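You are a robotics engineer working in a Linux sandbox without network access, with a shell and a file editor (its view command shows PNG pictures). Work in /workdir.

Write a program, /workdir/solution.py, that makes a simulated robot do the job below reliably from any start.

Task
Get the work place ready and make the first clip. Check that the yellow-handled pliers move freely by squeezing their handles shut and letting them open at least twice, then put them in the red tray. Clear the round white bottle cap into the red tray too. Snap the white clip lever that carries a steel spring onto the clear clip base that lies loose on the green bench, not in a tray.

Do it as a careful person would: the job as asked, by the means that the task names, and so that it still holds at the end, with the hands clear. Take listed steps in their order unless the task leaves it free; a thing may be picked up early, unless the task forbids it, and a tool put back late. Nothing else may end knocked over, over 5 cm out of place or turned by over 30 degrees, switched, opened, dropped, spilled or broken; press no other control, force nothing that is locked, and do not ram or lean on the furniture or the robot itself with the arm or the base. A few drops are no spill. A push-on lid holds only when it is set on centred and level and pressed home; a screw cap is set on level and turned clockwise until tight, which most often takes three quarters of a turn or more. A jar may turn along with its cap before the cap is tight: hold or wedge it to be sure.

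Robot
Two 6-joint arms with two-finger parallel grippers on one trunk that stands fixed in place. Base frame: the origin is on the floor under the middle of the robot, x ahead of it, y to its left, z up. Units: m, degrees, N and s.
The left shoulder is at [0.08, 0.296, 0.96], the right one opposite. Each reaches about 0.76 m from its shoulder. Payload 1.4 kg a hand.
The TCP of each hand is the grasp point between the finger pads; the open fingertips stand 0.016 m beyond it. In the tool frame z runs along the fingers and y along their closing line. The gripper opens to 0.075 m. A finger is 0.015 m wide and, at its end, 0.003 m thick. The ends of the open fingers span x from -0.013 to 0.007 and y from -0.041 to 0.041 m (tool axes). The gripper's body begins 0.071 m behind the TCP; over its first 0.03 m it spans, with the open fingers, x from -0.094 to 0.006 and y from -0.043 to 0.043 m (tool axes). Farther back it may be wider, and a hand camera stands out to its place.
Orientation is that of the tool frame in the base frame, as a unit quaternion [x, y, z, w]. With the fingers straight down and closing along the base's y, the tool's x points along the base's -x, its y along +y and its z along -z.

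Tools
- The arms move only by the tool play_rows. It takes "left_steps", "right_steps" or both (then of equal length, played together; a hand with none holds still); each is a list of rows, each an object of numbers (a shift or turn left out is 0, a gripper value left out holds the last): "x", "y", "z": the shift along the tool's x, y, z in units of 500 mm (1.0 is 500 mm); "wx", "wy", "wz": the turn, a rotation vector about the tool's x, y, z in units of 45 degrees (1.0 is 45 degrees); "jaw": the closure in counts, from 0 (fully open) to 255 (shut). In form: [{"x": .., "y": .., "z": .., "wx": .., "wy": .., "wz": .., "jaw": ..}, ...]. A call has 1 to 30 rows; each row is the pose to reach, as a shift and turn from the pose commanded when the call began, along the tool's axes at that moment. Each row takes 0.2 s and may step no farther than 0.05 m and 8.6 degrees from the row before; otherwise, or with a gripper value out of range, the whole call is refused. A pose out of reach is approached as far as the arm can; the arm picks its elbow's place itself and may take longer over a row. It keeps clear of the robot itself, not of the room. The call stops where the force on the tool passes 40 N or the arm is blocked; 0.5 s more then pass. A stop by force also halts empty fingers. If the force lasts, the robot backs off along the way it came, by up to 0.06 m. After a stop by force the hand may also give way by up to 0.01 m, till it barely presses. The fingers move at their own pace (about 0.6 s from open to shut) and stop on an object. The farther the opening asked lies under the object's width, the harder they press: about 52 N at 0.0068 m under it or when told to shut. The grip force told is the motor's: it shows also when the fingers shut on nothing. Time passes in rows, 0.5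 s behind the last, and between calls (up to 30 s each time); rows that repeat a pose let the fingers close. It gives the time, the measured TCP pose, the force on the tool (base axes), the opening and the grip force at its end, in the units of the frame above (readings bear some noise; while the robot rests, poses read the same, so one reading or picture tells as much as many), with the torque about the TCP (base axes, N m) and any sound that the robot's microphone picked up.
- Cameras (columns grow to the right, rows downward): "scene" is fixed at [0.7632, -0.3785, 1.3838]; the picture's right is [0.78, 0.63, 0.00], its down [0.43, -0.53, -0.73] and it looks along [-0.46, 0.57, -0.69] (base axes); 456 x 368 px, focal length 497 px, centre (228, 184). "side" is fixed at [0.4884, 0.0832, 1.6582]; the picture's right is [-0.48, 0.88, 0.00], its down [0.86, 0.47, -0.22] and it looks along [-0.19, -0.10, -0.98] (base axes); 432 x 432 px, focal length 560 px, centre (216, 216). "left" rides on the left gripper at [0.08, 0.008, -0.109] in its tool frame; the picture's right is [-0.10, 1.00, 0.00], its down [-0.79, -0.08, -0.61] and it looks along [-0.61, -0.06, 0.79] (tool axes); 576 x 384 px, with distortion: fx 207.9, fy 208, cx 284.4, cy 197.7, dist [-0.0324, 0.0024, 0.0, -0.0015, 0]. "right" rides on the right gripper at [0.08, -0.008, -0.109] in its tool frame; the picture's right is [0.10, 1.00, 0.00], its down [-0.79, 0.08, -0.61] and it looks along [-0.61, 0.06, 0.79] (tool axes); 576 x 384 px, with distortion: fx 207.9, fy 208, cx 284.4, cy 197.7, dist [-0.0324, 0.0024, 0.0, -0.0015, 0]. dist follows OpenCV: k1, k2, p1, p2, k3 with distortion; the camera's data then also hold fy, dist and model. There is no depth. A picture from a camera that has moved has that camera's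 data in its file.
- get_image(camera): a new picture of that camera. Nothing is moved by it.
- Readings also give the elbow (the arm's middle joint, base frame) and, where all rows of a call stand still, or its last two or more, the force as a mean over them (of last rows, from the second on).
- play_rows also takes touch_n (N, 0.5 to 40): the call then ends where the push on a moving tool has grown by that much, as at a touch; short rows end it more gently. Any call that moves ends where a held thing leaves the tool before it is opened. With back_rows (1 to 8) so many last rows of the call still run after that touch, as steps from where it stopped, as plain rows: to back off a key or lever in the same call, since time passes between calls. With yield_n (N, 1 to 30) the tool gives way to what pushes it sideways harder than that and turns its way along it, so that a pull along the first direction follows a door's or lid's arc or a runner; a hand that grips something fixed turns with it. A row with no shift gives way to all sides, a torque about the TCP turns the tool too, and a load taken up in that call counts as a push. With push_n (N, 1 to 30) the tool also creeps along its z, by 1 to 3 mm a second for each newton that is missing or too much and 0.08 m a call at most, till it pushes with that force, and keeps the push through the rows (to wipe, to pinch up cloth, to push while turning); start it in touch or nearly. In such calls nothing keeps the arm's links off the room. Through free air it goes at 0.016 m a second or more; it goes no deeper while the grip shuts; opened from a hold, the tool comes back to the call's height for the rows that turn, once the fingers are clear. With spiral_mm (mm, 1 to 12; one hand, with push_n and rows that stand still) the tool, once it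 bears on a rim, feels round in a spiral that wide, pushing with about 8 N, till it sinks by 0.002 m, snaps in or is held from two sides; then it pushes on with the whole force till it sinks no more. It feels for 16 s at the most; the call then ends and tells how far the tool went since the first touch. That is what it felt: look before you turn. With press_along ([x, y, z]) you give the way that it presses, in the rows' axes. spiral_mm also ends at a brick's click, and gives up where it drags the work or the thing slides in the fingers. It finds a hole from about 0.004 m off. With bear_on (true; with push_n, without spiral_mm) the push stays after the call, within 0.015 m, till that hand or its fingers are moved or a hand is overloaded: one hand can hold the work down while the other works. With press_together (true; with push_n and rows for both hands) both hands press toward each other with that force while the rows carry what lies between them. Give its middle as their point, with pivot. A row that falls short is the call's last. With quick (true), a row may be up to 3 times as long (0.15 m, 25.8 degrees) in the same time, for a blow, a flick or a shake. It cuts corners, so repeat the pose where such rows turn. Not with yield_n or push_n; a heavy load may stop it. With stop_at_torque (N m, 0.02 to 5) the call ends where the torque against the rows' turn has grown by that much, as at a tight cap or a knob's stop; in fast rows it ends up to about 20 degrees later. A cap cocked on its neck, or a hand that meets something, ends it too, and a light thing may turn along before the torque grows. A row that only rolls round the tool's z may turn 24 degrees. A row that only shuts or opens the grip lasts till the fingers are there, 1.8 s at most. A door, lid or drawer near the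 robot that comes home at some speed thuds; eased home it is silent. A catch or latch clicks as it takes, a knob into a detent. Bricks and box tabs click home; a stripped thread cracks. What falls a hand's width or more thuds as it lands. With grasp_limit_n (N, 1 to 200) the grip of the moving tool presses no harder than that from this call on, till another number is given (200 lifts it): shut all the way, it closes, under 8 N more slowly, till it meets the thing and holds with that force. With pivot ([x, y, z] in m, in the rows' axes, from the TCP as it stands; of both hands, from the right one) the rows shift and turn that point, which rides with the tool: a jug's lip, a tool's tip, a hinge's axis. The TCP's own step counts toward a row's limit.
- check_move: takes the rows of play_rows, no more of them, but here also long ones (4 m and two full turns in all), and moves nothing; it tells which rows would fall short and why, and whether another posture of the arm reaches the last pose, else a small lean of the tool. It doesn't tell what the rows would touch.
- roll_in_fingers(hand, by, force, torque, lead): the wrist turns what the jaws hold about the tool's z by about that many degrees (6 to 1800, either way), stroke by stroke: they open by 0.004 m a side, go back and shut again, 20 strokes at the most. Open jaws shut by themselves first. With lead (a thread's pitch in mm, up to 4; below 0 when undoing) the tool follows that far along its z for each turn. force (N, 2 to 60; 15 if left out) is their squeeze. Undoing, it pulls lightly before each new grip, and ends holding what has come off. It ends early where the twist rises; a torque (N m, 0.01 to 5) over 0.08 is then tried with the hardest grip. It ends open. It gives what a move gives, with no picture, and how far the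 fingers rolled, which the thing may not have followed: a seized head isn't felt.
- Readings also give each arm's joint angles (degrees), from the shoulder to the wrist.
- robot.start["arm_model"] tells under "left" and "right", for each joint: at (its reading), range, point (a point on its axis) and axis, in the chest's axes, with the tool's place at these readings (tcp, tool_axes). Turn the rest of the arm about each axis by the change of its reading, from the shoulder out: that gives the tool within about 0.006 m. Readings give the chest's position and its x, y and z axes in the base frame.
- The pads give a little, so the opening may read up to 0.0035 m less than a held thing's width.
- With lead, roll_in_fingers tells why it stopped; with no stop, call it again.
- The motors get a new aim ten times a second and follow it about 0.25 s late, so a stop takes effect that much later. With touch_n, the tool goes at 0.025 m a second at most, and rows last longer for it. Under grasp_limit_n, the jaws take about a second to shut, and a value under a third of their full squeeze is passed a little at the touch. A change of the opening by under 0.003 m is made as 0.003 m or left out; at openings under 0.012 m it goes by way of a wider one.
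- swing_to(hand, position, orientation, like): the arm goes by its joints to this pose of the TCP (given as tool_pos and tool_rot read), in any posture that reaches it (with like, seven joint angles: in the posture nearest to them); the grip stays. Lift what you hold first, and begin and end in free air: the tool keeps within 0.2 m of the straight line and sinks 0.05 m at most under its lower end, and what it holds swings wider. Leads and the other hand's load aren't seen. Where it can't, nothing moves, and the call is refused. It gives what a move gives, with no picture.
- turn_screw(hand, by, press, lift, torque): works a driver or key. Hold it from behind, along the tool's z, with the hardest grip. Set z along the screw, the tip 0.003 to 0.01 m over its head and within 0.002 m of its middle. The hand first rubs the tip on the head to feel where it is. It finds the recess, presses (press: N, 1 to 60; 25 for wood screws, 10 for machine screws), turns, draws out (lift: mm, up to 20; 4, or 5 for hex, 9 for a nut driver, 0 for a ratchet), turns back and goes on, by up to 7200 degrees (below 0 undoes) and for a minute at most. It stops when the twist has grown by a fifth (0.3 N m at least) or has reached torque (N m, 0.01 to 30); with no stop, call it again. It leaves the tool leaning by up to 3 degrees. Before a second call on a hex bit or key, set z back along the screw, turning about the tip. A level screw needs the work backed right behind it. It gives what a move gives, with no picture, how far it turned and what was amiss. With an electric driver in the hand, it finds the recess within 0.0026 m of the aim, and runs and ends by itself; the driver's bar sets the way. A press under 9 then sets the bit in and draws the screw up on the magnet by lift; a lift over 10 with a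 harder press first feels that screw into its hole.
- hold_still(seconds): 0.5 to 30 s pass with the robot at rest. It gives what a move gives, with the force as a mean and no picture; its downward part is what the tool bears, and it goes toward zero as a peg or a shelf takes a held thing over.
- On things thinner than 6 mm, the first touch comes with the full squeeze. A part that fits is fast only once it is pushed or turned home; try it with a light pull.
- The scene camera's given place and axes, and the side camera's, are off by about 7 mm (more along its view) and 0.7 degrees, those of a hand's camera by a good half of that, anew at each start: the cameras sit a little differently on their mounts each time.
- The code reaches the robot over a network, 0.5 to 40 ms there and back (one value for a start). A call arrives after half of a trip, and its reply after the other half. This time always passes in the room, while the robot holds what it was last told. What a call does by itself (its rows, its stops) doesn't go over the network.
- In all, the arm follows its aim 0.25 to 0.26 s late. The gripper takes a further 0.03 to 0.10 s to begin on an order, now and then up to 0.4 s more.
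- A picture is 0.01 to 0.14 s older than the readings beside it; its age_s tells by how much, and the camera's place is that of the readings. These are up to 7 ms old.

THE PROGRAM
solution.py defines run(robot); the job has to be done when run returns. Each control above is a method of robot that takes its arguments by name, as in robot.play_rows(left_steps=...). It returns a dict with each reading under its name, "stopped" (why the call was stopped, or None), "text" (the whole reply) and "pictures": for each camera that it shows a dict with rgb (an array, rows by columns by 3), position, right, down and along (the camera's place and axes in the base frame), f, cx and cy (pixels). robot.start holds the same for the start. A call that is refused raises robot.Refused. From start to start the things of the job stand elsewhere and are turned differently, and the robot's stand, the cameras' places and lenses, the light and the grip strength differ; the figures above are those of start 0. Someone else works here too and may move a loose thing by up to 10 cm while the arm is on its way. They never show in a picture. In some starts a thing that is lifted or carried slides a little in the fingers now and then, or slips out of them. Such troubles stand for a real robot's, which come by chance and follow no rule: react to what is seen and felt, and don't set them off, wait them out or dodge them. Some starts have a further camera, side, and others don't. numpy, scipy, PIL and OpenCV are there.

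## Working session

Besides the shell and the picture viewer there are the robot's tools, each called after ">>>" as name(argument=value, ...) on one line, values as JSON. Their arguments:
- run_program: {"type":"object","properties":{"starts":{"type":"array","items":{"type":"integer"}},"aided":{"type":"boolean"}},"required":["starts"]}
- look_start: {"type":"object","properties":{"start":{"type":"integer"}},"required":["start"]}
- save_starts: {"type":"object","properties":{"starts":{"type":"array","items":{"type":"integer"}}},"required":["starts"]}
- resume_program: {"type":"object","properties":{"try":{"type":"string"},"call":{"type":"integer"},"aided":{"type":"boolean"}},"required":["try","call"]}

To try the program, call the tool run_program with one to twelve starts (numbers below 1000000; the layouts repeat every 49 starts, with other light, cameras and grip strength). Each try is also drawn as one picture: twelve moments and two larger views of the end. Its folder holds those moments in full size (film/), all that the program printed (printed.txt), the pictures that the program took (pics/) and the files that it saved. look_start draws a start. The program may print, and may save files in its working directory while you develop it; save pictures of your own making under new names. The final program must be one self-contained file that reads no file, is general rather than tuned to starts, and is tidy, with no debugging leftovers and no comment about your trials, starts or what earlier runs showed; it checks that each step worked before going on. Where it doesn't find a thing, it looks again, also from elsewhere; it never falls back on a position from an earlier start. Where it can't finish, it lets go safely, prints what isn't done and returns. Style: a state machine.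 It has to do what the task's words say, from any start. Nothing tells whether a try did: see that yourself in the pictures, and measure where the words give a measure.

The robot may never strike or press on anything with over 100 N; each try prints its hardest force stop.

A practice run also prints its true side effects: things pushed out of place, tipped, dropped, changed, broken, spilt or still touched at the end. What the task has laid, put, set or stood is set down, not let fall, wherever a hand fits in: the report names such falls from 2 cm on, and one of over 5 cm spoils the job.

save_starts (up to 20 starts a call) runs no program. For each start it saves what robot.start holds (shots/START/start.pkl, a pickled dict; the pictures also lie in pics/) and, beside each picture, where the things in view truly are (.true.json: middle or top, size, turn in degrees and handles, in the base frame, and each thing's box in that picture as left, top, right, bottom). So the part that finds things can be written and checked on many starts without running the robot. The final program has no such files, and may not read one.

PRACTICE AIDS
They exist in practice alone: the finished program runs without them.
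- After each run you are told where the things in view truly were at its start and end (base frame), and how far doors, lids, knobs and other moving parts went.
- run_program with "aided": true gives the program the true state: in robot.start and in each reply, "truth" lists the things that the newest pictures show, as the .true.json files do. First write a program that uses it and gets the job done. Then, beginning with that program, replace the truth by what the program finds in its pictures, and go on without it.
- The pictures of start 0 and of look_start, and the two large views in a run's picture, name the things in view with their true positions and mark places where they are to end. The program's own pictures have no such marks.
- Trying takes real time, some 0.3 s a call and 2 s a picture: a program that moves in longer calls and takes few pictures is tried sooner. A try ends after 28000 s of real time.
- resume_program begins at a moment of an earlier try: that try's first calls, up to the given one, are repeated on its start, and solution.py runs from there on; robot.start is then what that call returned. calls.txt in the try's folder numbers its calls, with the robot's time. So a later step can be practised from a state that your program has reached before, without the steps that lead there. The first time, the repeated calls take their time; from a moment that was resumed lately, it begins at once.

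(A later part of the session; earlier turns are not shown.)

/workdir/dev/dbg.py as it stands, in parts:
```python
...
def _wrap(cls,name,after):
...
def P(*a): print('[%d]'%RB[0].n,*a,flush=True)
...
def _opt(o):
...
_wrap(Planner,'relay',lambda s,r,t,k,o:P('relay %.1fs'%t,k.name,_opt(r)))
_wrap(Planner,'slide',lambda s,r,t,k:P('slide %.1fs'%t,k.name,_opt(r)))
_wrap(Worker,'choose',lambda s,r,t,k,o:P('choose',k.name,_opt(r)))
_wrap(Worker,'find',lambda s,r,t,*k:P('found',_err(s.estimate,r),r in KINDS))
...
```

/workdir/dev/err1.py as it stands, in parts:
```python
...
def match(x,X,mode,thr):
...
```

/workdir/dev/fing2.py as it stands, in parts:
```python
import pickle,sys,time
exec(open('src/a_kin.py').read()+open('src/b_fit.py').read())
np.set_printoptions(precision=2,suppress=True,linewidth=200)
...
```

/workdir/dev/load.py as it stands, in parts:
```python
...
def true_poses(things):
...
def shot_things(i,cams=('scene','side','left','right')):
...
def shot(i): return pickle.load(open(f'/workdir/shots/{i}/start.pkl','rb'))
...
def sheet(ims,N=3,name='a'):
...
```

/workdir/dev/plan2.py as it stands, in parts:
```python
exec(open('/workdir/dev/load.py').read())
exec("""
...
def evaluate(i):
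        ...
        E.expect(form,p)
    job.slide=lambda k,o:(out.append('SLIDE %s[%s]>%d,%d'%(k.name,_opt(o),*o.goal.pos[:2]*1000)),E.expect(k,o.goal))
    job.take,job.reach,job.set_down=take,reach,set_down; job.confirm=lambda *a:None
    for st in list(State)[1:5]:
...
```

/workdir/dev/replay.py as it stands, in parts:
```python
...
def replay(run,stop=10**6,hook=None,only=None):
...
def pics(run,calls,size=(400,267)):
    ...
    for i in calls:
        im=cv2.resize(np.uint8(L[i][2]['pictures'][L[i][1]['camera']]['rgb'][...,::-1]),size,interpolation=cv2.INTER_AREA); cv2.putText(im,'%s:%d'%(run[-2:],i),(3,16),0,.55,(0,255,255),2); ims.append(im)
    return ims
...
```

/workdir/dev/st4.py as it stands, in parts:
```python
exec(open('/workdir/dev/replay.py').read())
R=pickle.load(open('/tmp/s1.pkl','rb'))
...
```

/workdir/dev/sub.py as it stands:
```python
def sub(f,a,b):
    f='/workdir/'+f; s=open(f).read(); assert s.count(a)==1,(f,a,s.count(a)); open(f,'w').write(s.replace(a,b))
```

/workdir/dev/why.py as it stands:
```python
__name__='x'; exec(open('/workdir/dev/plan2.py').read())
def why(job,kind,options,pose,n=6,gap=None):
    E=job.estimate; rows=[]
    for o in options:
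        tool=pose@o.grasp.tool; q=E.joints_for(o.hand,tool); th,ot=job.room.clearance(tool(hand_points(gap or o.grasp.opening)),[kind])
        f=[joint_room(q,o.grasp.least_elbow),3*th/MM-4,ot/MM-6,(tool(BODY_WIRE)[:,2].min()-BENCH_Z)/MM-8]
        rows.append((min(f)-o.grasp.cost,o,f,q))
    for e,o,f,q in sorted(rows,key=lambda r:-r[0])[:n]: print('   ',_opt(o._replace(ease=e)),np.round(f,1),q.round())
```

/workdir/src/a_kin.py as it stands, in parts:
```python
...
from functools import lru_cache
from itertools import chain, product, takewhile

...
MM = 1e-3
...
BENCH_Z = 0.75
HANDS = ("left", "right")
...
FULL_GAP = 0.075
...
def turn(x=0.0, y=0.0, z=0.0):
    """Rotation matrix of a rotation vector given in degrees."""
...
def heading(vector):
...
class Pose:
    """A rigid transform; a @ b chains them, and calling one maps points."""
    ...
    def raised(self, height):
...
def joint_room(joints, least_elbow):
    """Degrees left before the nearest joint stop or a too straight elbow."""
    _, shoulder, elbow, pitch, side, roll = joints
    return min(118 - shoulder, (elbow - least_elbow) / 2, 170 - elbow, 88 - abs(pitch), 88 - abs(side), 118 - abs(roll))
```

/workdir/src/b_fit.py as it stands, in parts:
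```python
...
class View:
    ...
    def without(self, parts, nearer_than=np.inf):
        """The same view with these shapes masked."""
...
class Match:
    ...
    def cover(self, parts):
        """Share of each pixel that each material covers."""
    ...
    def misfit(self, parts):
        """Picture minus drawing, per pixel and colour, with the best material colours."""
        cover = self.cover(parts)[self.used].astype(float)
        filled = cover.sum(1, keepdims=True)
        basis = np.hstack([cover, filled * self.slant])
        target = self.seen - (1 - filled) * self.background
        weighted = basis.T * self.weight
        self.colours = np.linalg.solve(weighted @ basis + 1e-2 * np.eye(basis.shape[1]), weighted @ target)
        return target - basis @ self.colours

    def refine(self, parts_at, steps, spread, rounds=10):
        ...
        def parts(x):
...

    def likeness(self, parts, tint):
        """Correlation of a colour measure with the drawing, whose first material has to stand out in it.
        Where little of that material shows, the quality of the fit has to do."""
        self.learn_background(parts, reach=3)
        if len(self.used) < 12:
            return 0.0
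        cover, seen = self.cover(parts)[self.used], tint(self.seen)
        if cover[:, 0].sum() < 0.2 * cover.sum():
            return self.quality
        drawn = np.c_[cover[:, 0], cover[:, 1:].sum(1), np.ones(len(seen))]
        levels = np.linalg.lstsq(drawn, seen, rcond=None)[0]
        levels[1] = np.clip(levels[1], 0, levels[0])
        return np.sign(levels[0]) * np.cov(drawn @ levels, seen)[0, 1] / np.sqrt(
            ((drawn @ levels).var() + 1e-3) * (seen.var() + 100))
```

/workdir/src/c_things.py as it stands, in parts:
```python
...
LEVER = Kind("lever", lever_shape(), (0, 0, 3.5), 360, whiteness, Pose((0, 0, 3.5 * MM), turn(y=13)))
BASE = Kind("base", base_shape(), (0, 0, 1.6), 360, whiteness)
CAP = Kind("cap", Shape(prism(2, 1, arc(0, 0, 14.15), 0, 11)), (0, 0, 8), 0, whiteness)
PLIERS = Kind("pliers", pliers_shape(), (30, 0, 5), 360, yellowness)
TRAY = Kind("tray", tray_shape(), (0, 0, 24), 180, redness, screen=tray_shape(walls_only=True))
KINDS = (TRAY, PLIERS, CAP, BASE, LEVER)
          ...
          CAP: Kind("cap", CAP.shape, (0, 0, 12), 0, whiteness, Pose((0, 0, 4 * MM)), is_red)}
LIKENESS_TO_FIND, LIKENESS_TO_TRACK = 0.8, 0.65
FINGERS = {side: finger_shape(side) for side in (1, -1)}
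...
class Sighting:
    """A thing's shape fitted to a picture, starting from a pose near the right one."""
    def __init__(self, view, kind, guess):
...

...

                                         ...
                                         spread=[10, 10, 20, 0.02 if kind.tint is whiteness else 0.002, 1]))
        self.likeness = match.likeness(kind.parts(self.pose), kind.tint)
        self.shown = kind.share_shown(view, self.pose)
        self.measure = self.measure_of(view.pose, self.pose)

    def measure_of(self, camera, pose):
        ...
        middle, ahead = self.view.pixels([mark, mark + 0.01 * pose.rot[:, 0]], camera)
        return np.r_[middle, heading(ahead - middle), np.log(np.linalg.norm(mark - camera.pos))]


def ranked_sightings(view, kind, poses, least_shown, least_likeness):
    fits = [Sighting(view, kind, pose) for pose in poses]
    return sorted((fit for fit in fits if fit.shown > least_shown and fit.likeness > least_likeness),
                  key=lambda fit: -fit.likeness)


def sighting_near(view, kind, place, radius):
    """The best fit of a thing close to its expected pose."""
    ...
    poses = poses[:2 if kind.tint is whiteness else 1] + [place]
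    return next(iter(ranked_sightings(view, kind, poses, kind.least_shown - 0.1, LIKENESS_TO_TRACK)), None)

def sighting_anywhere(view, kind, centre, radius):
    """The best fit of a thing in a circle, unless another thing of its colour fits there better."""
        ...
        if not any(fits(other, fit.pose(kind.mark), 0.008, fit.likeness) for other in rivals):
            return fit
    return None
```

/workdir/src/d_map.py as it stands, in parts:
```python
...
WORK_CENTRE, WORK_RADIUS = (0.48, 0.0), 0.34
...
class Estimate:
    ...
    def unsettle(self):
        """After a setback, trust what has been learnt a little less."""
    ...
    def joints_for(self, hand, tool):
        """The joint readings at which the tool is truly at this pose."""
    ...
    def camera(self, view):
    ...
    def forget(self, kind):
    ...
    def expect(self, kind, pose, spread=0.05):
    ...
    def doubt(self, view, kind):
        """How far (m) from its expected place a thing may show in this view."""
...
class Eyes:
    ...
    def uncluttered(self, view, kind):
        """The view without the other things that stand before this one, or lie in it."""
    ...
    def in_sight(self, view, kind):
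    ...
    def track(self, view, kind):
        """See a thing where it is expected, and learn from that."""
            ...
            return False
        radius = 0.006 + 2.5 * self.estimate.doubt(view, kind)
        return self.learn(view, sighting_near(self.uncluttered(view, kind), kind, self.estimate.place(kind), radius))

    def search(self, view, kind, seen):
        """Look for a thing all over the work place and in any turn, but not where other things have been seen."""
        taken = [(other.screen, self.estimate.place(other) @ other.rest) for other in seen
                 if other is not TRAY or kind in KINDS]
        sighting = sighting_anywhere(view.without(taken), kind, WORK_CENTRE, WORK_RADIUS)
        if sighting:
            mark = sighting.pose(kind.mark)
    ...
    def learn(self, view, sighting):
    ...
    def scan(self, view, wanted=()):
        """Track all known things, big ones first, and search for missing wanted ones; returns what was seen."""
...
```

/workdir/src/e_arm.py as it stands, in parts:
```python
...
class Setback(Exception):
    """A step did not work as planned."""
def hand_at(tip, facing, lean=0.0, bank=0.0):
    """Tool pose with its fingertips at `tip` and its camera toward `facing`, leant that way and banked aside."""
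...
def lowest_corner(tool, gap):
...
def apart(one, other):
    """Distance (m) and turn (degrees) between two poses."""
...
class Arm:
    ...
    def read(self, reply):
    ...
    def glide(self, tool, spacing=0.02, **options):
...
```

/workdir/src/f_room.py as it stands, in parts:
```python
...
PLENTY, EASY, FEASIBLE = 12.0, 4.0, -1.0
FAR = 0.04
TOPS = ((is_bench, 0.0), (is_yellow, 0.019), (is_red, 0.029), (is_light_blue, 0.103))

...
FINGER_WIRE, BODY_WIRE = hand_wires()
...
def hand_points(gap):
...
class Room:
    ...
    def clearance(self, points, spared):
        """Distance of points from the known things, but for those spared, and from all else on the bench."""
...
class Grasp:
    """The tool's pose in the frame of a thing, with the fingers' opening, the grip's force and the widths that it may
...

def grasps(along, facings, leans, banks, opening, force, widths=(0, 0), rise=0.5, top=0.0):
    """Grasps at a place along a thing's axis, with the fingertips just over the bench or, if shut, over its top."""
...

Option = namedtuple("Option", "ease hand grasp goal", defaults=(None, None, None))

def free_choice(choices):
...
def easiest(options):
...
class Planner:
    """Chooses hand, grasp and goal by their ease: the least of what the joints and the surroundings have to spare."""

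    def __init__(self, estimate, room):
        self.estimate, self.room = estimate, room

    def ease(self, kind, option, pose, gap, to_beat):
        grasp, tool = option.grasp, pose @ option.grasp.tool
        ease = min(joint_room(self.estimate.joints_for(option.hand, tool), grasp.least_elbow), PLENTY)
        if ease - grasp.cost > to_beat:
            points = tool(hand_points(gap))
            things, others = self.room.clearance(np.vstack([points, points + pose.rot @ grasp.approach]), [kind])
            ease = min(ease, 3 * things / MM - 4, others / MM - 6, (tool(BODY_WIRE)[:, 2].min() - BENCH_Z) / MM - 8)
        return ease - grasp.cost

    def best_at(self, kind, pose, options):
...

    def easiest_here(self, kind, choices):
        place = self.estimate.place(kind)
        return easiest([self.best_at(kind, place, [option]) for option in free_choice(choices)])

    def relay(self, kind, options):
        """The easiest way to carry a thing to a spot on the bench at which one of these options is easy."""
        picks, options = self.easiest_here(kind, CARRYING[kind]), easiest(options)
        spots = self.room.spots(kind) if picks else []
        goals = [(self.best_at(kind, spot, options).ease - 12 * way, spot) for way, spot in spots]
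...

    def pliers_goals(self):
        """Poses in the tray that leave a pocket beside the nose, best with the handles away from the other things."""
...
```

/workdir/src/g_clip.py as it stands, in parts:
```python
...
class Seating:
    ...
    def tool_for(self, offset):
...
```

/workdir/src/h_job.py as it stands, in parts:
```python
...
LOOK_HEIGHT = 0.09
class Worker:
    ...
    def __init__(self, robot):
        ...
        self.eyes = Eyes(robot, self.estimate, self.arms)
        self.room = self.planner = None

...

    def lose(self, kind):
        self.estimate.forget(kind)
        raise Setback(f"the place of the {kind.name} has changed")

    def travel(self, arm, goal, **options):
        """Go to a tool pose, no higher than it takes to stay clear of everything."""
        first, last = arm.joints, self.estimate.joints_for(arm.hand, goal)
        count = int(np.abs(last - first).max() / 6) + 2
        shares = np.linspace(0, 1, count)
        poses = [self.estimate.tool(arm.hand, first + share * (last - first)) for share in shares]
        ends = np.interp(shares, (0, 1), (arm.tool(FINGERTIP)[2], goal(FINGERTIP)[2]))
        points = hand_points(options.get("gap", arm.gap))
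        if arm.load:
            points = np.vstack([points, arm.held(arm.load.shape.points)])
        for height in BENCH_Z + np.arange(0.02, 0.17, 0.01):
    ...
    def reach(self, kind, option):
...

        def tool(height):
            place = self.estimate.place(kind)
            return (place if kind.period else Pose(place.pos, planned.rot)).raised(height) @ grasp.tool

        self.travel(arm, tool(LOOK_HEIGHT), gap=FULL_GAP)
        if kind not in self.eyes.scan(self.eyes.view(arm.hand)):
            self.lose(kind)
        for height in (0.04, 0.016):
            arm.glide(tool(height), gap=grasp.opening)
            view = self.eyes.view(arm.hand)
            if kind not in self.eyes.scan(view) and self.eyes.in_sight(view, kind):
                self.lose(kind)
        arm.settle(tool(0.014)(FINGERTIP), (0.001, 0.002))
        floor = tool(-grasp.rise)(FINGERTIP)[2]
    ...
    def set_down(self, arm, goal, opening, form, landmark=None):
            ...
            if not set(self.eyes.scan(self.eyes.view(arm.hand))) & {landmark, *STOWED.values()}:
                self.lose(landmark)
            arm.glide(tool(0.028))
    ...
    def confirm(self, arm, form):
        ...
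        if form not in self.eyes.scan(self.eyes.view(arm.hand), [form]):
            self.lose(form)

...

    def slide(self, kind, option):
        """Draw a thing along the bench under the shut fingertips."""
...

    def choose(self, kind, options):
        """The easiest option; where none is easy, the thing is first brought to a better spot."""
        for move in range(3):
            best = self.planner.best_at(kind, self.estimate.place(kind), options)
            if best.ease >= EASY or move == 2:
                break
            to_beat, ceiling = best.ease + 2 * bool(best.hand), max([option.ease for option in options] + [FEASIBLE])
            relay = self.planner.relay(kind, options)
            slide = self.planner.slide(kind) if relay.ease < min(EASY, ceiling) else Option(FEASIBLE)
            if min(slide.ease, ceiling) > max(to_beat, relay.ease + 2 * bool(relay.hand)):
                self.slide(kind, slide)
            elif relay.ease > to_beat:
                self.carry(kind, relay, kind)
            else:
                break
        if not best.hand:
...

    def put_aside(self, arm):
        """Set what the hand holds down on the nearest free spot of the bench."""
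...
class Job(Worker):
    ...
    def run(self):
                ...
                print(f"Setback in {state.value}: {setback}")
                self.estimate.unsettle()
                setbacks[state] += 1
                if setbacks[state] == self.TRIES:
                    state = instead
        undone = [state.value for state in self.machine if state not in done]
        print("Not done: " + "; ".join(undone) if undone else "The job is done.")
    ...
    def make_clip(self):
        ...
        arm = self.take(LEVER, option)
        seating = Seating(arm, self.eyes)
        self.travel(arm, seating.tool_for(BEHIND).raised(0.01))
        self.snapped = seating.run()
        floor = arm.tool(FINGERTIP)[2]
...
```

```bash
cd /workdir; cat > /tmp/e1.py <<'E'
import sys; sys.path.insert(0,'/workdir/dev')
from sub import sub
import re
F='src/f_room.py'
s=open('/workdir/'+F).read()
a=s.index('def grasps(along'); b=s.index('Option = namedtuple')
s=s[:a]+'''def grasps(along, facings, leans, banks, opening, force, widths, rise=0.5, askew=(0,), flat=False):
    """Grasps at a place along a thing's axis, with the fingertips just over the bench. Jaws that are set askew turn
    the thing as they shut; a flat thing is taken with the lowest part of the slanted fingertips."""
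    found = []
    for facing, lean, bank, skew in product(facings, leans, banks, askew):
        tool = hand_at((along * MM, 0, 0), facing + skew, lean, bank) @ Pose((-5 * MM * flat * np.tanh((lean + 12) / 25), 0, 0))
        found.append(Grasp(tool.raised(rise * MM - lowest_corner(tool, opening * MM)), opening, force, widths, rise,
                           cost=0.06 * abs(lean - 8) + 0.3 * abs(bank) + 0.12 * abs(skew)))
    return found


LEANS = (-28, -20, -10, 0, 10, 20, 30, 38)
CARRYING = {PLIERS: grasps(-2, (0, 180), LEANS, (0, 8, -8), 28, 40, (13, 20)),
            CAP: grasps(0, range(0, 360, 20), (-15, 0, 12, 24, 32, 36, 40, 44), (0,), 38, 10, (22, 31), rise=2.5),
            BASE: grasps(-4, (0, 180), LEANS + (44,), (0,), 28, 12, (10, 20), 0, (0, 15, -15, 30, -30), flat=True),
            LEVER: grasps(-3, (0, 180), LEANS, (0,), 28, 15, (13, 20), flat=True)}
SQUEEZING = grasps(45, (0, 180), LEANS, (0,), 75, 45, (35, 56), rise=1.0)

'''+s[b:]
a=s.index('    def slide(self'); b=s.index('    def pliers_goals')
s=s[:a]+s[b:]
open('/workdir/'+F,'w').write(s)
sub(F,'''    def easiest_here(self, kind, choices):
        place = self.estimate.place(kind)
        return easiest([self.best_at(kind, place, [option]) for option in free_choice(choices)])

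''','')
sub(F,'''        picks, options = self.easiest_here(kind, CARRYING[kind]), easiest(options)
''','''        place, options = self.estimate.place(kind), easiest(options)
        picks = easiest([self.best_at(kind, place, [option]) for option in free_choice(CARRYING[kind])])
''')
sub(F,'''        self.estimate, self.room = estimate, room

    def ease(self, kind, option, pose, gap, to_beat):
        grasp, tool = option.grasp, pose @ option.grasp.tool
        ease = min(joint_room(self.estimate.joints_for(option.hand, tool), grasp.least_elbow), PLENTY)
        if ease - grasp.cost > to_beat:
            points = tool(hand_points(gap))
            things, others = self.room.clearance(np.vstack([points, points + pose.rot @ grasp.approach]), [kind])
            ease = min(ease, 3 * things / MM - 4, others / MM - 6, (tool(BODY_WIRE)[:, 2].min() - BENCH_Z) / MM - 8)
        return ease - grasp.cost
''','''        self.estimate, self.room, self.failures = estimate, room, []

    def ease(self, kind, option, pose, gap, to_beat):
        grasp, tool = option.grasp, pose @ option.grasp.tool
        ease = min(joint_room(self.estimate.joints_for(option.hand, tool), grasp.least_elbow), PLENTY)
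        if ease - grasp.cost > to_beat:
            points, (back, _, low) = tool(hand_points(gap)), tool(BODY_WIRE).min(0)
            things, others = self.room.clearance(np.vstack([points, points + pose.rot @ grasp.approach]), [kind])
            ease = min(ease, 3 * things / MM - 4, others / MM - 6, (low - BENCH_Z) / MM - 2, (back - TRUNK_X) / MM)
        ease -= grasp.cost
        if ease > max(to_beat, 0):
            ease *= 0.6 ** sum(hand == option.hand and np.all(np.less(apart(tool, failed), (0.03, 15)))
                               for hand, failed in self.failures)
        return ease
''')
sub(F,'''"""Chooses hand, grasp and goal by their ease: the least of what the joints and the surroundings have to spare."""''',
'''"""Chooses hand, grasp and goal by their ease: the least of what the joints and the surroundings have to spare.
    Tool poses at which something has failed count as less easy."""''')
sub(F,'FAR = 0.04\n','FAR, TRUNK_X = 0.04, 0.16\n')
sub('src/a_kin.py','170 - elbow','134 - elbow')
sub('src/a_kin.py','from itertools import chain, product, takewhile','from itertools import chain, product')
H='src/h_job.py'
s=open('/workdir/'+H).read()
a=s.index('    def slide(self'); b=s.index('    def put_aside')
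s=s[:a]+'''    def choose(self, kind, options):
        """The easiest option; where none is easy, the thing is first brought to a better spot."""
        for move in range(3):
            best = self.planner.best_at(kind, self.estimate.place(kind), options)
            if best.ease >= EASY or move == 2:
                break
            relay = self.planner.relay(kind, options)
            if relay.ease <= best.ease + 2 * bool(best.hand):
                break
            self.carry(kind, relay, kind)
        if not best.hand:
            raise Setback(f"the {kind.name} cannot be reached")
        return best

'''+s[b:]
open('/workdir/'+H,'w').write(s)
sub('dev/plan2.py',"    job.slide=lambda k,o:(out.append('SLIDE %s[%s]>%d,%d'%(k.name,_opt(o),*o.goal.pos[:2]*1000)),E.expect(k,o.goal))\n","")
sub('dev/dbg.py',"_wrap(Planner,'slide',lambda s,r,t,k:P('slide %.1fs'%t,k.name,_opt(r)))\n","")
sub('dev/why.py',"/MM-8]","/MM-2]")
E
python3 /tmp/e1.py; (python3 dev/plan2.py $(seq 0 24) > /tmp/p1.txt & python3 dev/plan2.py $(seq 25 48) > /tmp/p2.txt; wait); cat /tmp/p1.txt /tmp/p2.txt
```

```text
0 sq[l 11.9 f0 l10 b0] pli[r 8.9 f180 l20 b-8] >tray cap[l 8.0 f0 l24 b0] >tray bas[l 11.1 f0 l20 b0] >449,100 lev[l 9.9 f0 l18 b0] seat[l 12.0 f0 l5 b0] 23s
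1 sq[r 11.3 f0 l20 b0] pli[r 10.7 f0 l30 b0] >tray cap[r 7.4 f-100 l40 b0] >tray bas[l 8.5 f165 l-20 b0] >449,100 lev[l 9.9 f0 l18 b0] seat[l 12.0 f0 l5 b0] 27s
2 sq[l 11.9 f180 l10 b0] pli[r 9.8 f180 l10 b0] >tray cap[r 10.3 f0 l36 b0] >574,-100 cap[r 11.0 f20 l24 b0] >tray bas[r 11.0 f0 l20 b0] >400,0 lev[l 9.9 f0 l18 b0] seat[l 12.0 f0 l5 b0] 28s
3 sq[l 11.9 f0 l10 b0] pli[r 10.2 f0 l38 b0] >tray cap[r 7.5 f-100 l40 b0] >tray lev[l 9.9 f0 l18 b0] seat[l 8.8 f0 l5 b0] 16s
4 sq[l 11.9 f0 l10 b0] pli[r 10.7 f0 l30 b0] >tray cap[r 6.3 f-100 l40 b0] >tray FAIL(the base cannot be reached) 17s
5 sq[r 11.9 f0 l10 b0] pli[r 8.1 f180 l10 b-8] >tray cap[r 7.0 f-20 l40 b0] >550,-75 cap[r 8.2 f0 l24 b0] >tray bas[l 10.9 f0 l-10 b0] >375,150 lev[l 9.9 f0 l18 b0] seat[l 12.0 f0 l5 b0] 15s
6 sq[r 11.9 f0 l10 b0] pli[r 10.2 f0 l38 b0] >tray cap[r 6.4 f-120 l32 b0] >tray bas[r 10.7 f180 l30 b0] >400,25 lev[l 9.9 f0 l18 b0] seat[l 12.0 f0 l5 b0] 12s
7 sq[l 11.9 f180 l10 b0] pli[r 11.4 f180 l-0 b0] >tray cap[l 6.1 f180 l40 b0] >tray lev[l 9.9 f0 l18 b0] seat[l 6.0 f0 l5 b0] 15s
8 sq[l 11.9 f0 l10 b0] pli[r 11.3 f0 l20 b0] >tray cap[r 8.9 f-160 l40 b0] >tray FAIL(the base cannot be reached) 13s
9 sq[l 11.9 f0 l10 b0] pli[r 11.5 f180 l-0 b0] >tray cap[r 9.8 f140 l40 b0] >tray bas[r 10.7 f0 l30 b0] >425,50 lev[l 9.9 f0 l18 b0] seat[l 12.0 f0 l5 b0] 17s
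10 sq[l 11.9 f0 l10 b0] pli[r 11.5 f180 l-0 b0] >tray cap[r 10.1 f-60 l40 b0] >tray bas[l 11.1 f180 l20 b0] >425,50 lev[l 9.9 f0 l18 b0] seat[l 12.0 f0 l5 b0] 17s
11 sq[l 11.9 f180 l10 b0] pli[r 11.4 f180 l-0 b0] >tray cap[r 6.7 f80 l36 b0] >tray lev[l 9.9 f0 l18 b0] seat[l 11.3 f0 l5 b0] 18s
12 sq[l 5.8 f180 l38 b0] pli[r 11.5 f180 l-0 b0] >tray cap[r 7.5 f0 l24 b0] >tray bas[l 11.5 f0 l10 b0] >400,25 lev[l 9.9 f0 l18 b0] seat[l 12.0 f0 l5 b0] 14s
13 sq[l 11.3 f180 l20 b0] pli[r 10.2 f0 l38 b0] >tray cap[r 9.8 f-160 l40 b0] >tray bas[r 4.8 f150 l44 b0] >449,100 lev[l 9.9 f0 l18 b0] seat[l 12.0 f0 l5 b0] 15s
14 sq[l 11.9 f0 l10 b0] pli[l 9.5 f0 l10 b8] >tray cap[r 5.9 f-40 l40 b0] >tray lev[l 10.7 f0 l30 b0] >550,174 bas[l 10.2 f0 l38 b0] >425,50 lev[l 11.4 f0 l18 b0] seat[l 12.0 f0 l5 b0] 24s
15 sq[l 11.9 f180 l10 b0] pli[r 11.5 f180 l-0 b0] >tray cap[r 4.7 f140 l24 b0] >tray bas[r 10.3 f0 l20 b0] >400,0 lev[l 9.9 f0 l18 b0] seat[l 12.0 f0 l5 b0] 25s
16 sq[l 11.9 f0 l10 b0] pli[r 7.6 f180 l20 b-8] >tray cap[r 1.2 f180 l44 b0] >tray bas[l 2.2 f-150 l30 b0] >425,75 lev[l 9.9 f0 l18 b0] seat[l 12.0 f0 l5 b0] 10s
17 sq[l 11.9 f0 l10 b0] pli[r 11.3 f0 l20 b0] >tray cap[r 8.1 f-20 l24 b0] >tray lev[l 9.9 f0 l18 b0] seat[l 11.6 f0 l5 b0] 21s
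18 sq[l 11.9 f0 l10 b0] pli[r 11.5 f180 l-0 b0] >tray cap[r 6.4 f0 l32 b0] >tray bas[l 10.9 f180 l-10 b0] >349,125 lev[l 4.3 f0 l18 b0] seat[l 12.0 f0 l5 b0] 17s
19 sq[l 11.9 f180 l10 b0] pli[l 5.9 f180 l30 b0] >tray cap[r 4.2 f-100 l44 b0] >tray bas[l 9.8 f180 l38 b0] >449,100 lev[l 9.9 f0 l18 b0] seat[l 12.0 f0 l5 b0] 9s
20 sq[l 11.9 f180 l10 b0] pli[r 10.7 f0 l30 b0] >tray cap[r 10.1 f0 l40 b0] >tray lev[l 9.9 f0 l18 b0] seat[l 6.4 f0 l5 b0] 16s
21 sq[l 11.9 f0 l10 b0] pli[r 11.5 f180 l-0 b0] >tray cap[r 9.8 f20 l40 b0] >tray bas[r 10.6 f0 l20 b0] >400,0 lev[l 9.9 f0 l18 b0] seat[l 12.0 f0 l5 b0] 20s
22 sq[r 11.3 f180 l20 b0] pli[r 8.3 f180 l30 b-7] >tray cap[r 4.2 f-60 l40 b0] >tray lev[l 9.9 f0 l18 b0] seat[l 5.2 f0 l5 b0] 8s
23 sq[r 9.9 f180 l38 b0] pli[r 9.5 f180 l10 b8] >tray cap[r 5.9 f140 l40 b0] >tray bas[l 11.9 f180 l10 b0] >375,100 lev[l 9.9 f0 l18 b0] seat[l 12.0 f0 l5 b0] 10s
24 sq[r 11.9 f0 l10 b0] pli[r 9.8 f0 l38 b0] >tray cap[r 6.8 f0 l40 b0] >tray bas[l 11.3 f0 l20 b0] >425,174 lev[l 9.9 f0 l18 b0] seat[l 12.0 f0 l5 b0] 18s
25 sq[l 11.9 f0 l10 b0] pli[r 10.7 f0 l30 b0] >tray cap[r 9.2 f80 l40 b0] >tray bas[l 10.4 f0 l30 b0] >449,100 lev[l 9.9 f0 l18 b0] seat[l 12.0 f0 l5 b0] 16s
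26 sq[r 11.9 f0 l10 b0] pli[r 11.3 f0 l20 b0] >tray cap[r 7.8 f-140 l36 b0] >600,-150 cap[r 8.3 f160 l24 b0] >tray bas[l 10.6 f180 l30 b0] >400,0 lev[l 9.9 f0 l18 b0] seat[l 12.0 f0 l5 b0] 26s
27 sq[l 11.9 f180 l10 b0] pli[r 8.9 f180 l20 b-8] >tray cap[r 2.9 f20 l40 b0] >tray bas[l 11.3 f0 l20 b0] >400,125 lev[l 9.9 f0 l18 b0] seat[l 12.0 f0 l5 b0] 14s
28 sq[r 11.9 f180 l10 b0] pli[r 8.3 f180 l30 b-7] >tray cap[r 2.4 f0 l40 b0] >tray bas[l 10.7 f0 l30 b0] >400,100 lev[l 9.9 f0 l18 b0] seat[l 12.0 f0 l5 b0] 12s
29 sq[r 11.9 f0 l10 b0] pli[r 6.7 f0 l38 b6] >tray cap[r 8.5 f0 l36 b0] >tray bas[l 9.5 f-165 l20 b0] >400,25 lev[l 9.9 f0 l18 b0] seat[l 12.0 f0 l5 b0] 8s
30 sq[l 11.9 f0 l10 b0] pli[r 11.5 f180 l-0 b0] >tray cap[r 4.7 f100 l40 b0] >tray bas[l 7.3 f-30 l-10 b0] >400,150 lev[l 9.9 f0 l18 b0] seat[l 12.0 f0 l5 b0] 14s
31 sq[l 11.9 f0 l10 b0] pli[r 8.9 f0 l38 b0] >tray FAIL(the cap cannot be reached) bas[l 10.7 f0 l30 b0] >449,100 lev[l 6.9 f0 l18 b0] seat[l 12.0 f0 l5 b0] 14s
32 sq[r 11.9 f180 l10 b0] pli[r 9.8 f180 l10 b0] >tray cap[r 6.4 f120 l40 b0] >tray lev[l 9.9 f0 l18 b0] seat[l 9.9 f0 l5 b0] 10s
33 sq[l 11.3 f180 l20 b0] pli[l 8.3 f180 l20 b-8] >tray cap[r 9.2 f-120 l40 b0] >tray bas[l 10.9 f180 l-10 b0] >349,125 lev[l 9.9 f0 l18 b0] seat[l 12.0 f0 l5 b0] 10s
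34 sq[l 11.9 f0 l10 b0] pli[r 9.8 f180 l10 b0] >tray cap[r 6.5 f0 l40 b0] >tray bas[r 10.2 f0 l38 b0] >449,100 lev[l 9.9 f0 l18 b0] seat[l 12.0 f0 l5 b0] 12s
35 pli[l 11.8 f0 l10 b0] >455,25 sq[l 11.9 f0 l10 b0] pli[r 11.3 f0 l20 b0] >tray cap[l 6.4 f-140 l40 b0] >tray lev[l 9.9 f0 l18 b0] seat[l 12.0 f0 l5 b0] 27s
36 sq[l 11.9 f0 l10 b0] pli[r 11.5 f180 l-0 b0] >tray cap[r 6.4 f-100 l40 b0] >tray bas[l 11.7 f180 l10 b0] >425,75 lev[l 9.9 f0 l18 b0] seat[l 12.0 f0 l5 b0] 28s
37 sq[r 11.9 f180 l10 b0] pli[r 11.5 f180 l-0 b0] >tray cap[r 4.3 f160 l36 b0] >tray bas[l 11.3 f0 l20 b0] >425,50 lev[l 9.9 f0 l18 b0] seat[l 12.0 f0 l5 b0] 19s
38 sq[l 11.9 f180 l10 b0] pli[r 11.5 f180 l-0 b0] >tray cap[r 9.2 f100 l24 b0] >tray bas[l 8.9 f0 l44 b0] >425,75 lev[l 9.9 f0 l18 b0] seat[l 12.0 f0 l5 b0] 23s
39 sq[r 11.9 f180 l10 b0] pli[r 9.8 f180 l10 b0] >tray cap[l 5.1 f60 l32 b0] >474,0 cap[r 6.2 f100 l12 b0] >tray bas[l 11.5 f180 l-0 b0] >400,100 lev[l 9.9 f0 l18 b0] seat[l 12.0 f0 l5 b0] 13s
40 sq[r 11.9 f0 l10 b0] pli[r 6.7 f0 l30 b-7] >tray cap[r 6.8 f-40 l40 b0] >tray bas[r 11.0 f180 l10 b0] >400,0 lev[l 9.9 f0 l18 b0] seat[l 12.0 f0 l5 b0] 11s
41 sq[l 11.9 f0 l10 b0] pli[r 11.3 f0 l20 b0] >tray cap[r 7.4 f60 l40 b0] >tray bas[l 11.2 f180 l20 b0] >425,50 lev[l 9.9 f0 l18 b0] seat[l 12.0 f0 l5 b0] 22s
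42 sq[l 11.9 f0 l10 b0] pli[r 11.3 f0 l20 b0] >tray cap[r 11.0 f0 l24 b0] >tray bas[r 10.7 f0 l30 b0] >425,50 lev[l 9.9 f0 l18 b0] seat[l 12.0 f0 l5 b0] 28s
43 sq[r 11.9 f0 l10 b0] pli[r 8.6 f0 l10 b-8] >tray cap[r 6.4 f60 l32 b0] >tray bas[r 11.0 f180 l20 b0] >400,25 lev[l 9.9 f0 l18 b0] seat[l 12.0 f0 l5 b0] 13s
44 sq[l 11.9 f180 l10 b0] pli[r 11.3 f0 l20 b0] >tray cap[l 7.5 f0 l40 b0] >tray lev[l 10.7 f0 l30 b0] >524,125 bas[r 9.0 f0 l44 b0] >449,100 lev[l 11.4 f0 l18 b0] seat[l 12.0 f0 l5 b0] 22s
45 sq[l 11.9 f0 l10 b0] pli[r 8.5 f0 l-0 b-8] >tray cap[r 1.4 f-20 l40 b0] >tray bas[l 7.7 f30 l20 b0] >425,75 lev[l 9.9 f0 l18 b0] seat[l 12.0 f0 l5 b0] 19s
46 sq[l 11.9 f180 l10 b0] pli[r 11.3 f0 l20 b0] >tray cap[r 6.7 f-60 l36 b0] >tray bas[l 11.3 f0 l20 b0] >400,125 lev[l 9.9 f0 l18 b0] seat[l 12.0 f0 l5 b0] 25s
47 sq[l 11.9 f180 l10 b0] pli[r 9.6 f0 l38 b0] >tray cap[r 6.8 f80 l40 b0] >tray bas[l 10.9 f0 l20 b0] >425,75 lev[l 9.9 f0 l18 b0] seat[l 12.0 f0 l5 b0] 16s
48 sq[l 11.9 f0 l10 b0] pli[r 11.3 f0 l20 b0] >tray cap[r 7.5 f0 l24 b0] >tray bas[r 10.8 f180 l20 b0] >400,0 lev[l 9.9 f0 l18 b0] seat[l 12.0 f0 l5 b0] 17s
```

```bash
cd /workdir; cat > /tmp/w.py <<'E'
exec(open('/workdir/dev/why.py').read())
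for i,k in ((8,BASE),(16,BASE),(4,BASE),(31,CAP)):
    job,out=evaluate(i); E=job.estimate; P=true_poses(shot_things(i)); print(i,k.name)
    why(job,k,free_choice(CARRYING[k]),P[k.name],5)
E
python3 /tmp/w.py; python3 - <<'E'
exec(open('/workdir/dev/replay.py').read())
ims=[]
for s in (4,8,16,31):
    im=np.uint8(shot(s)['pictures']['scene']['rgb'][...,::-1]); im=cv2.resize(im[100:368,60:456],None,fx=1.6,fy=1.6,interpolation=cv2.INTER_CUBIC); cv2.putText(im,str(s),(3,16),0,.6,(0,255,255),2); ims.append(im)
sheet(ims,2)
E
```

```text
8 base
    l -2.0 f0 l44 b0 [28.2 91.3  0.2 11.1] [-29.  49.  94.  -8.   3.   3.]
    l -2.2 f0 l38 b0 [ 23.9 116.   -0.4  26. ] [-29.  52.  86.   5.   2.   3.]
    l -2.2 f0 l30 b0 [ 16.8 116.   -0.9  45.4] [-29.  57.  72.  21.   2.   3.]
    r -2.3 f180 l10 b0 [ -2.1 116.   -1.   84.7] [ 36.  75.  34.  76.   9. 120.]
    r -2.6 f180 l-0 b0 [ -2.1 116.   -0.4  86. ] [ 38.  75.  34.  71.  -0. 117.]
16 base
    l 2.2 f-150 l30 b0 [  7.2 116.    7.6  45.4] [-21.  67.  52.  33. -11. -19.]
    r -2.3 f0 l10 b0 [ -2.1 116.    0.4  84.7] [36. 75. 34. 68.  9. 71.]
    l -2.3 f-150 l38 b0 [ 16.  116.    3.1  26. ] [-20.  59.  70.  15. -14. -18.]
    l -2.6 f180 l-0 b0 [ -2.1 116.    5.4  86. ] [-26.  76.  34.  71.   0. -47.]
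    r -2.6 f180 l-0 b0 [ -2.1 116.    5.4  86. ] [  31.   76.   34.   70.   -0. -104.]
4 base
    r -1.6 f165 l44 b0 [ 4.9  2.3 20.8 11.1] [26. 72. 48. 17.  9. 10.]
    r -2.1 f150 l44 b0 [ 5.9  3.6 16.9 11.1] [28. 71. 50. 15. -3. -3.]
    l -2.3 f0 l10 b0 [ -2.1 116.   21.1  84.7] [-29.  75.  34.  72. -10. -98.]
    l -2.3 f180 l10 b0 [ -2.1 116.    8.5  84.7] [-26.  75.  34.  69.  10.  80.]
    r -2.3 f180 l10 b0 [ -2.1 116.    8.5  84.7] [28. 76. 34. 62.  4. 26.]
31 cap
    l -2.4 f0 l12 b0 [ -2.1 116.    3.2  86.6] [-28.  76.  34.  60.   6.  29.]
    l -2.4 f20 l12 b0 [ -2.1 116.    7.6  86.6] [-28.  76.  34.  63.   9.  49.]
    l -2.4 f40 l12 b0 [ -2.1 116.    7.2  86.6] [-28.  76.  34.  66.  11.  69.]
    l -2.4 f60 l12 b0 [ -2.1 116.    9.   86.6] [-28.  76.  34.  71.  12.  89.]
    l -2.4 f80 l12 b0 [ -2.1 116.    4.6  86.6] [-28.  76.  34.  75.  11. 110.]
```

View /workdir/dev/a.png

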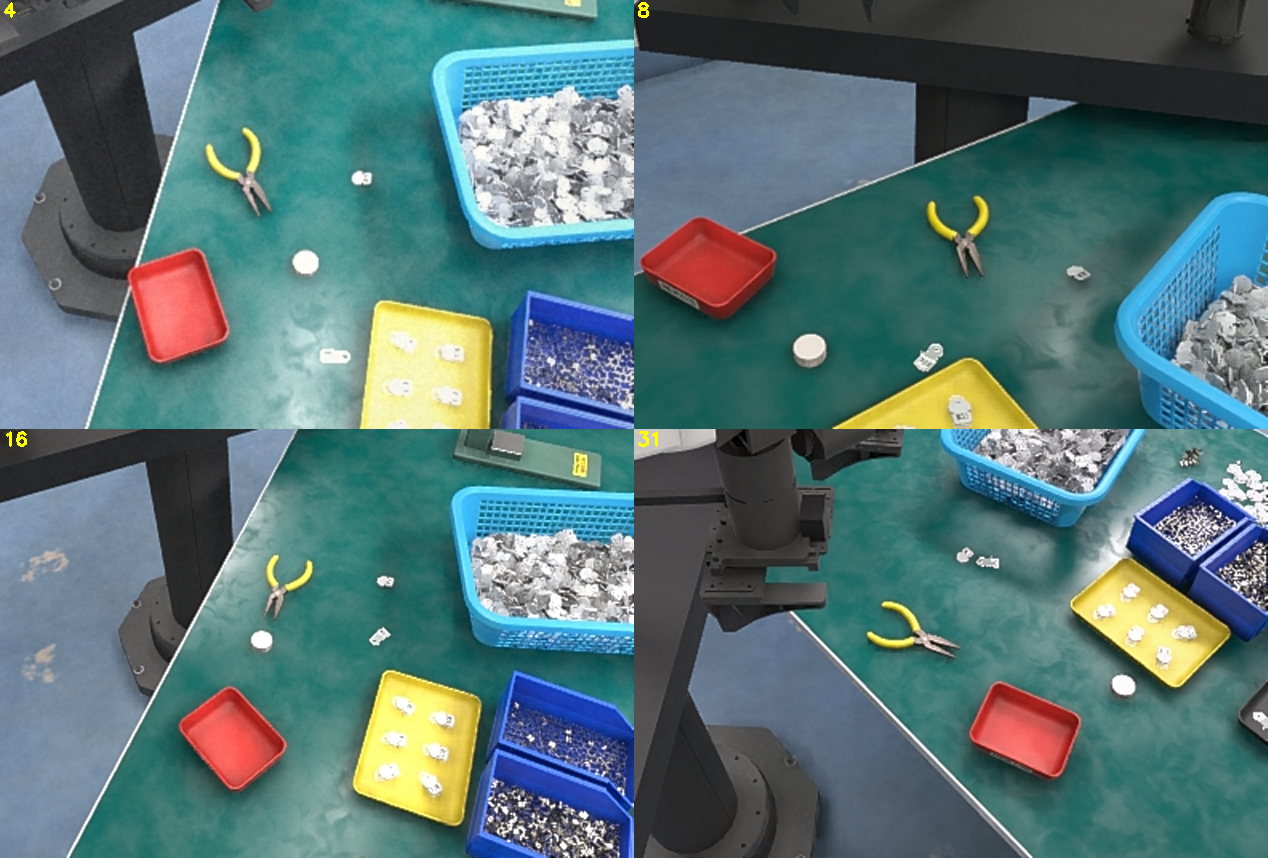

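```bash
cd /workdir; cat > /tmp/e2.py <<'E'
import sys; sys.path.insert(0,'/workdir/dev')
from sub import sub
F='src/f_room.py'
sub(F,'''        ease = min(joint_room(self.estimate.joints_for(option.hand, tool), grasp.least_elbow), PLENTY)
        if ease - grasp.cost > to_beat:
            points, (back, _, low) = tool(hand_points(gap)), tool(BODY_WIRE).min(0)
            things, others = self.room.clearance(np.vstack([points, points + pose.rot @ grasp.approach]), [kind])
            ease = min(ease, 3 * things / MM - 4, others / MM - 6, (low - BENCH_Z) / MM - 2, (back - TRUNK_X) / MM)
        ease -= grasp.cost
        if ease > max(to_beat, 0):
            ease *= 0.6 ** sum(hand == option.hand and np.all(np.less(apart(tool, failed), (0.03, 15)))
                               for hand, failed in self.failures)
        return ease
''','''        ease = min(joint_room(self.estimate.joints_for(option.hand, tool), grasp.least_elbow), PLENTY)
        share = 1 - grasp.cost / PLENTY
        if min(ease, share * ease) > to_beat:
            points, (back, _, low) = tool(hand_points(gap)), tool(BODY_WIRE).min(0)
            things, others = self.room.clearance(np.vstack([points, points + pose.rot @ grasp.approach]), [kind])
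            ease = min(ease, 3 * things / MM - 4, 0.86 * others / MM - 3.5, (low - BENCH_Z) / MM - 2, (back - TRUNK_X) / MM)
            share *= 0.6 ** sum(hand == option.hand and np.all(np.less(apart(tool, failed), (0.03, 15)))
                                for hand, failed in self.failures)
        return min(ease, share * ease)
''')
sub(F,'cost=0.06 * abs(lean - 8) + 0.3 * abs(bank) + 0.12 * abs(skew)','cost=0.06 * abs(lean - 8) + 0.4 * max(lean - 38, 0) + 0.3 * abs(bank) + 0.12 * abs(skew)')
sub(F,'(-15, 0, 12, 24, 32, 36, 40, 44)','(-15, 0, 12, 24, 32, 36, 41, 44)')

B='src/b_fit.py'
sub(B,'''    def likeness(self, parts, tint):
        """Correlation of a colour measure with the drawing, whose first material has to stand out in it.
        Where little of that material shows, the quality of the fit has to do."""
''','''    def detail(self, values, scale):
        """Values of the used pixels, less their local mean: this takes out glare and soft shadows."""
        picture = np.zeros((self.open.size, values.shape[1] + 1), np.float32)
        picture[self.used] = np.c_[values, np.ones(len(values))]
        smooth = cv2.GaussianBlur(picture.reshape(*self.open.shape, -1), (0, 0), scale).reshape(picture.shape)[self.used]
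        return values - smooth[:, :-1] / smooth[:, -1:]

    def likeness(self, parts, tint, scale):
        """Correlation of a colour measure with the drawing, whose first material has to stand out in it.
        Where little of that material shows, the quality of the fit has to do."""
''')
sub(B,'''        cover, seen = self.cover(parts)[self.used], tint(self.seen)
        if cover[:, 0].sum() < 0.2 * cover.sum():
            return self.quality
        drawn = np.c_[cover[:, 0], cover[:, 1:].sum(1), np.ones(len(seen))]
        levels = np.linalg.lstsq(drawn, seen, rcond=None)[0]
        levels[1] = np.clip(levels[1], 0, levels[0])
        return np.sign(levels[0]) * np.cov(drawn @ levels, seen)[0, 1] / np.sqrt(
            ((drawn @ levels).var() + 1e-3) * (seen.var() + 100))
''','''        cover = self.cover(parts)[self.used]
        if cover[:, 0].sum() < 0.2 * cover.sum():
            return self.quality
        first, rest, seen = self.detail(np.c_[cover[:, 0], cover[:, 1:].sum(1), tint(self.seen)], scale).T
        levels = np.linalg.lstsq(np.c_[first, rest], seen, rcond=None)[0]
        drawn = levels[0] * first + np.clip(levels[1], 0, levels[0]) * rest
        return np.sign(levels[0]) * np.cov(drawn, seen)[0, 1] / np.sqrt((drawn.var() + 1e-3) * (seen.var() + 40))
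''')
C='src/c_things.py'
sub(C,"        self.likeness = match.likeness(kind.parts(self.pose), kind.tint)\n",
"""        self.likeness = match.likeness(kind.parts(self.pose), kind.tint, 4 if kind.tint is whiteness else self.size)
        self.misfit = 1 - match.quality
""")
sub(C,'''        return np.r_[middle, heading(ahead - middle), np.log(np.linalg.norm(mark - camera.pos))]
''','''        return np.r_[middle, heading(ahead - middle), np.log(np.linalg.norm(mark - camera.pos))]

    def right_way_round(self, margin=1.0):
        """The two ends of the base look much alike: this fit, or the opposite one if that is better."""
        if self.kind is not BASE or self.shown < 0.9:
            return self
        other = Sighting(self.view, self.kind, self.pose @ Pose(rot=turn(z=180)))
        return other if margin * other.misfit < self.misfit else self
''')
sub(C,'LIKENESS_TO_FIND, LIKENESS_TO_TRACK = 0.8, 0.65','LIKENESS_TO_FIND, LIKENESS_TO_TRACK, LIKENESS_OF_NOTHING = 0.8, 0.65, 0.4')
sub(C,'def sighting_near(view, kind, place, radius):','def sighting_near(view, kind, place, radius, least_likeness):')
sub(C,'kind.least_shown - 0.1, LIKENESS_TO_TRACK)','kind.least_shown - 0.1, least_likeness)')
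sub(C,"            return fit\n    return None","            return fit.right_way_round()\n    return None")
D='src/d_map.py'
sub(D,'''        radius = 0.006 + 2.5 * self.estimate.doubt(view, kind)
        return self.learn(view, sighting_near(self.uncluttered(view, kind), kind, self.estimate.place(kind), radius))
''','''        radius, place = 0.006 + 2.5 * self.estimate.doubt(view, kind), self.estimate.place(kind)
        sighting = sighting_near(self.uncluttered(view, kind), kind, place, radius, LIKENESS_TO_TRACK)
        if sighting and view.name in HANDS and (opposite := sighting.right_way_round(1.3)) is not sighting:
            self.estimate.expect(kind, place @ Pose(rot=turn(z=180)), 0.008)
            sighting = opposite
        return self.learn(view, sighting)

    def misses(self, view, kind):
        """Whether the picture shows a thing's place with nothing like it there."""
        return self.in_sight(view, kind) and not sighting_near(
            self.uncluttered(view, kind), kind, self.estimate.place(kind), 0.006, LIKENESS_OF_NOTHING)
''')
sub(D,'''        sighting = sighting_anywhere(view.without(taken), kind, WORK_CENTRE, WORK_RADIUS)
''','''        area = (WORK_CENTRE, WORK_RADIUS) if kind in KINDS else (self.estimate.place(TRAY).pos, 0.06)
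        sighting = sighting_anywhere(view.without(taken), kind, *area)
''')
sub(D,'''"""Look for a thing all over the work place and in any turn, but not where other things have been seen."""''',
'''"""Look for a thing in any turn all over the work place, or the tray, but not where others have been seen."""''')
H='src/h_job.py'
sub(H,'''        def tool(height):
            place = self.estimate.place(kind)
            return (place if kind.period else Pose(place.pos, planned.rot)).raised(height) @ grasp.tool

        self.travel(arm, tool(LOOK_HEIGHT), gap=FULL_GAP)
        if kind not in self.eyes.scan(self.eyes.view(arm.hand)):
            self.lose(kind)
        for height in (0.04, 0.016):
            arm.glide(tool(height), gap=grasp.opening)
            view = self.eyes.view(arm.hand)
            if kind not in self.eyes.scan(view) and self.eyes.in_sight(view, kind):
                self.lose(kind)
''','''        def tool(height):
            place = self.estimate.place(kind)
            return (place if kind.period else Pose(place.pos, planned.rot)).raised(height) @ grasp.tool

        self.attempt = arm.hand, tool(0)
        self.travel(arm, tool(LOOK_HEIGHT), gap=FULL_GAP)
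        self.eyes.watch(arm.hand, kind, has_to_show=True)
        for height in (0.04, 0.016):
            arm.glide(tool(height), gap=grasp.opening)
            self.eyes.watch(arm.hand, kind)
''')
sub(H,'''            view = self.eyes.view(arm.hand)
            if not self.eyes.track(view, kind) and self.eyes.in_sight(view, kind):
                self.lose(kind)
            arm.settle''','''            self.eyes.watch(arm.hand, kind)
            arm.settle''')
sub(H,'''    def lose(self, kind):
        self.estimate.forget(kind)
        raise Setback(f"the place of the {kind.name} has changed")

''','')
sub(H,'self.lose(landmark)','self.eyes.lose(landmark)')
sub(H,'self.lose(form)','self.eyes.lose(form)')
sub(H,'self.room = self.planner = None','self.room = self.planner = self.attempt = None')
sub(H,'''                self.estimate.unsettle()
''','''                self.estimate.unsettle()
                if self.attempt:
                    self.planner.failures.append(self.attempt)
                    self.attempt = None
''')
sub(H,'''        seating = Seating(arm, self.eyes)
''','''        seating = Seating(arm, self.eyes)
        self.attempt = arm.hand, seating.tool_for((0, 0, 0))
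''')
s=open('/workdir/'+D).read()
s+='''
    def lose(self, kind):
        self.estimate.forget(kind)
        raise Setback(f"the {kind.name} is not where it was")

    def watch(self, hand, kind, has_to_show=False):
        """Look at the thing that a hand is making for; it is a setback if it lies otherwise than was thought."""
        view, before = self.view(hand), self.estimate.place(kind)
        if kind not in self.scan(view) and (has_to_show or self.misses(view, kind)):
            self.lose(kind)
        if apart(self.estimate.place(kind), before)[1] > 90:
            raise Setback(f"the {kind.name} lies the other way round")
        return view
'''
open('/workdir/'+D,'w').write(s)
E
python3 /tmp/e2.py; grep -n "class Setback" -A3 src/*.py; grep -n "likeness(" src/*.py
```

```text
src/e_arm.py:11:class Setback(Exception):
src/e_arm.py-12-    """A step did not work as planned."""
src/e_arm.py-13-
src/e_arm.py-14-
src/b_fit.py:213:    def likeness(self, parts, tint, scale):
src/c_things.py:188:        self.likeness = match.likeness(kind.parts(self.pose), kind.tint, 4 if kind.tint is whiteness else self.size)
```

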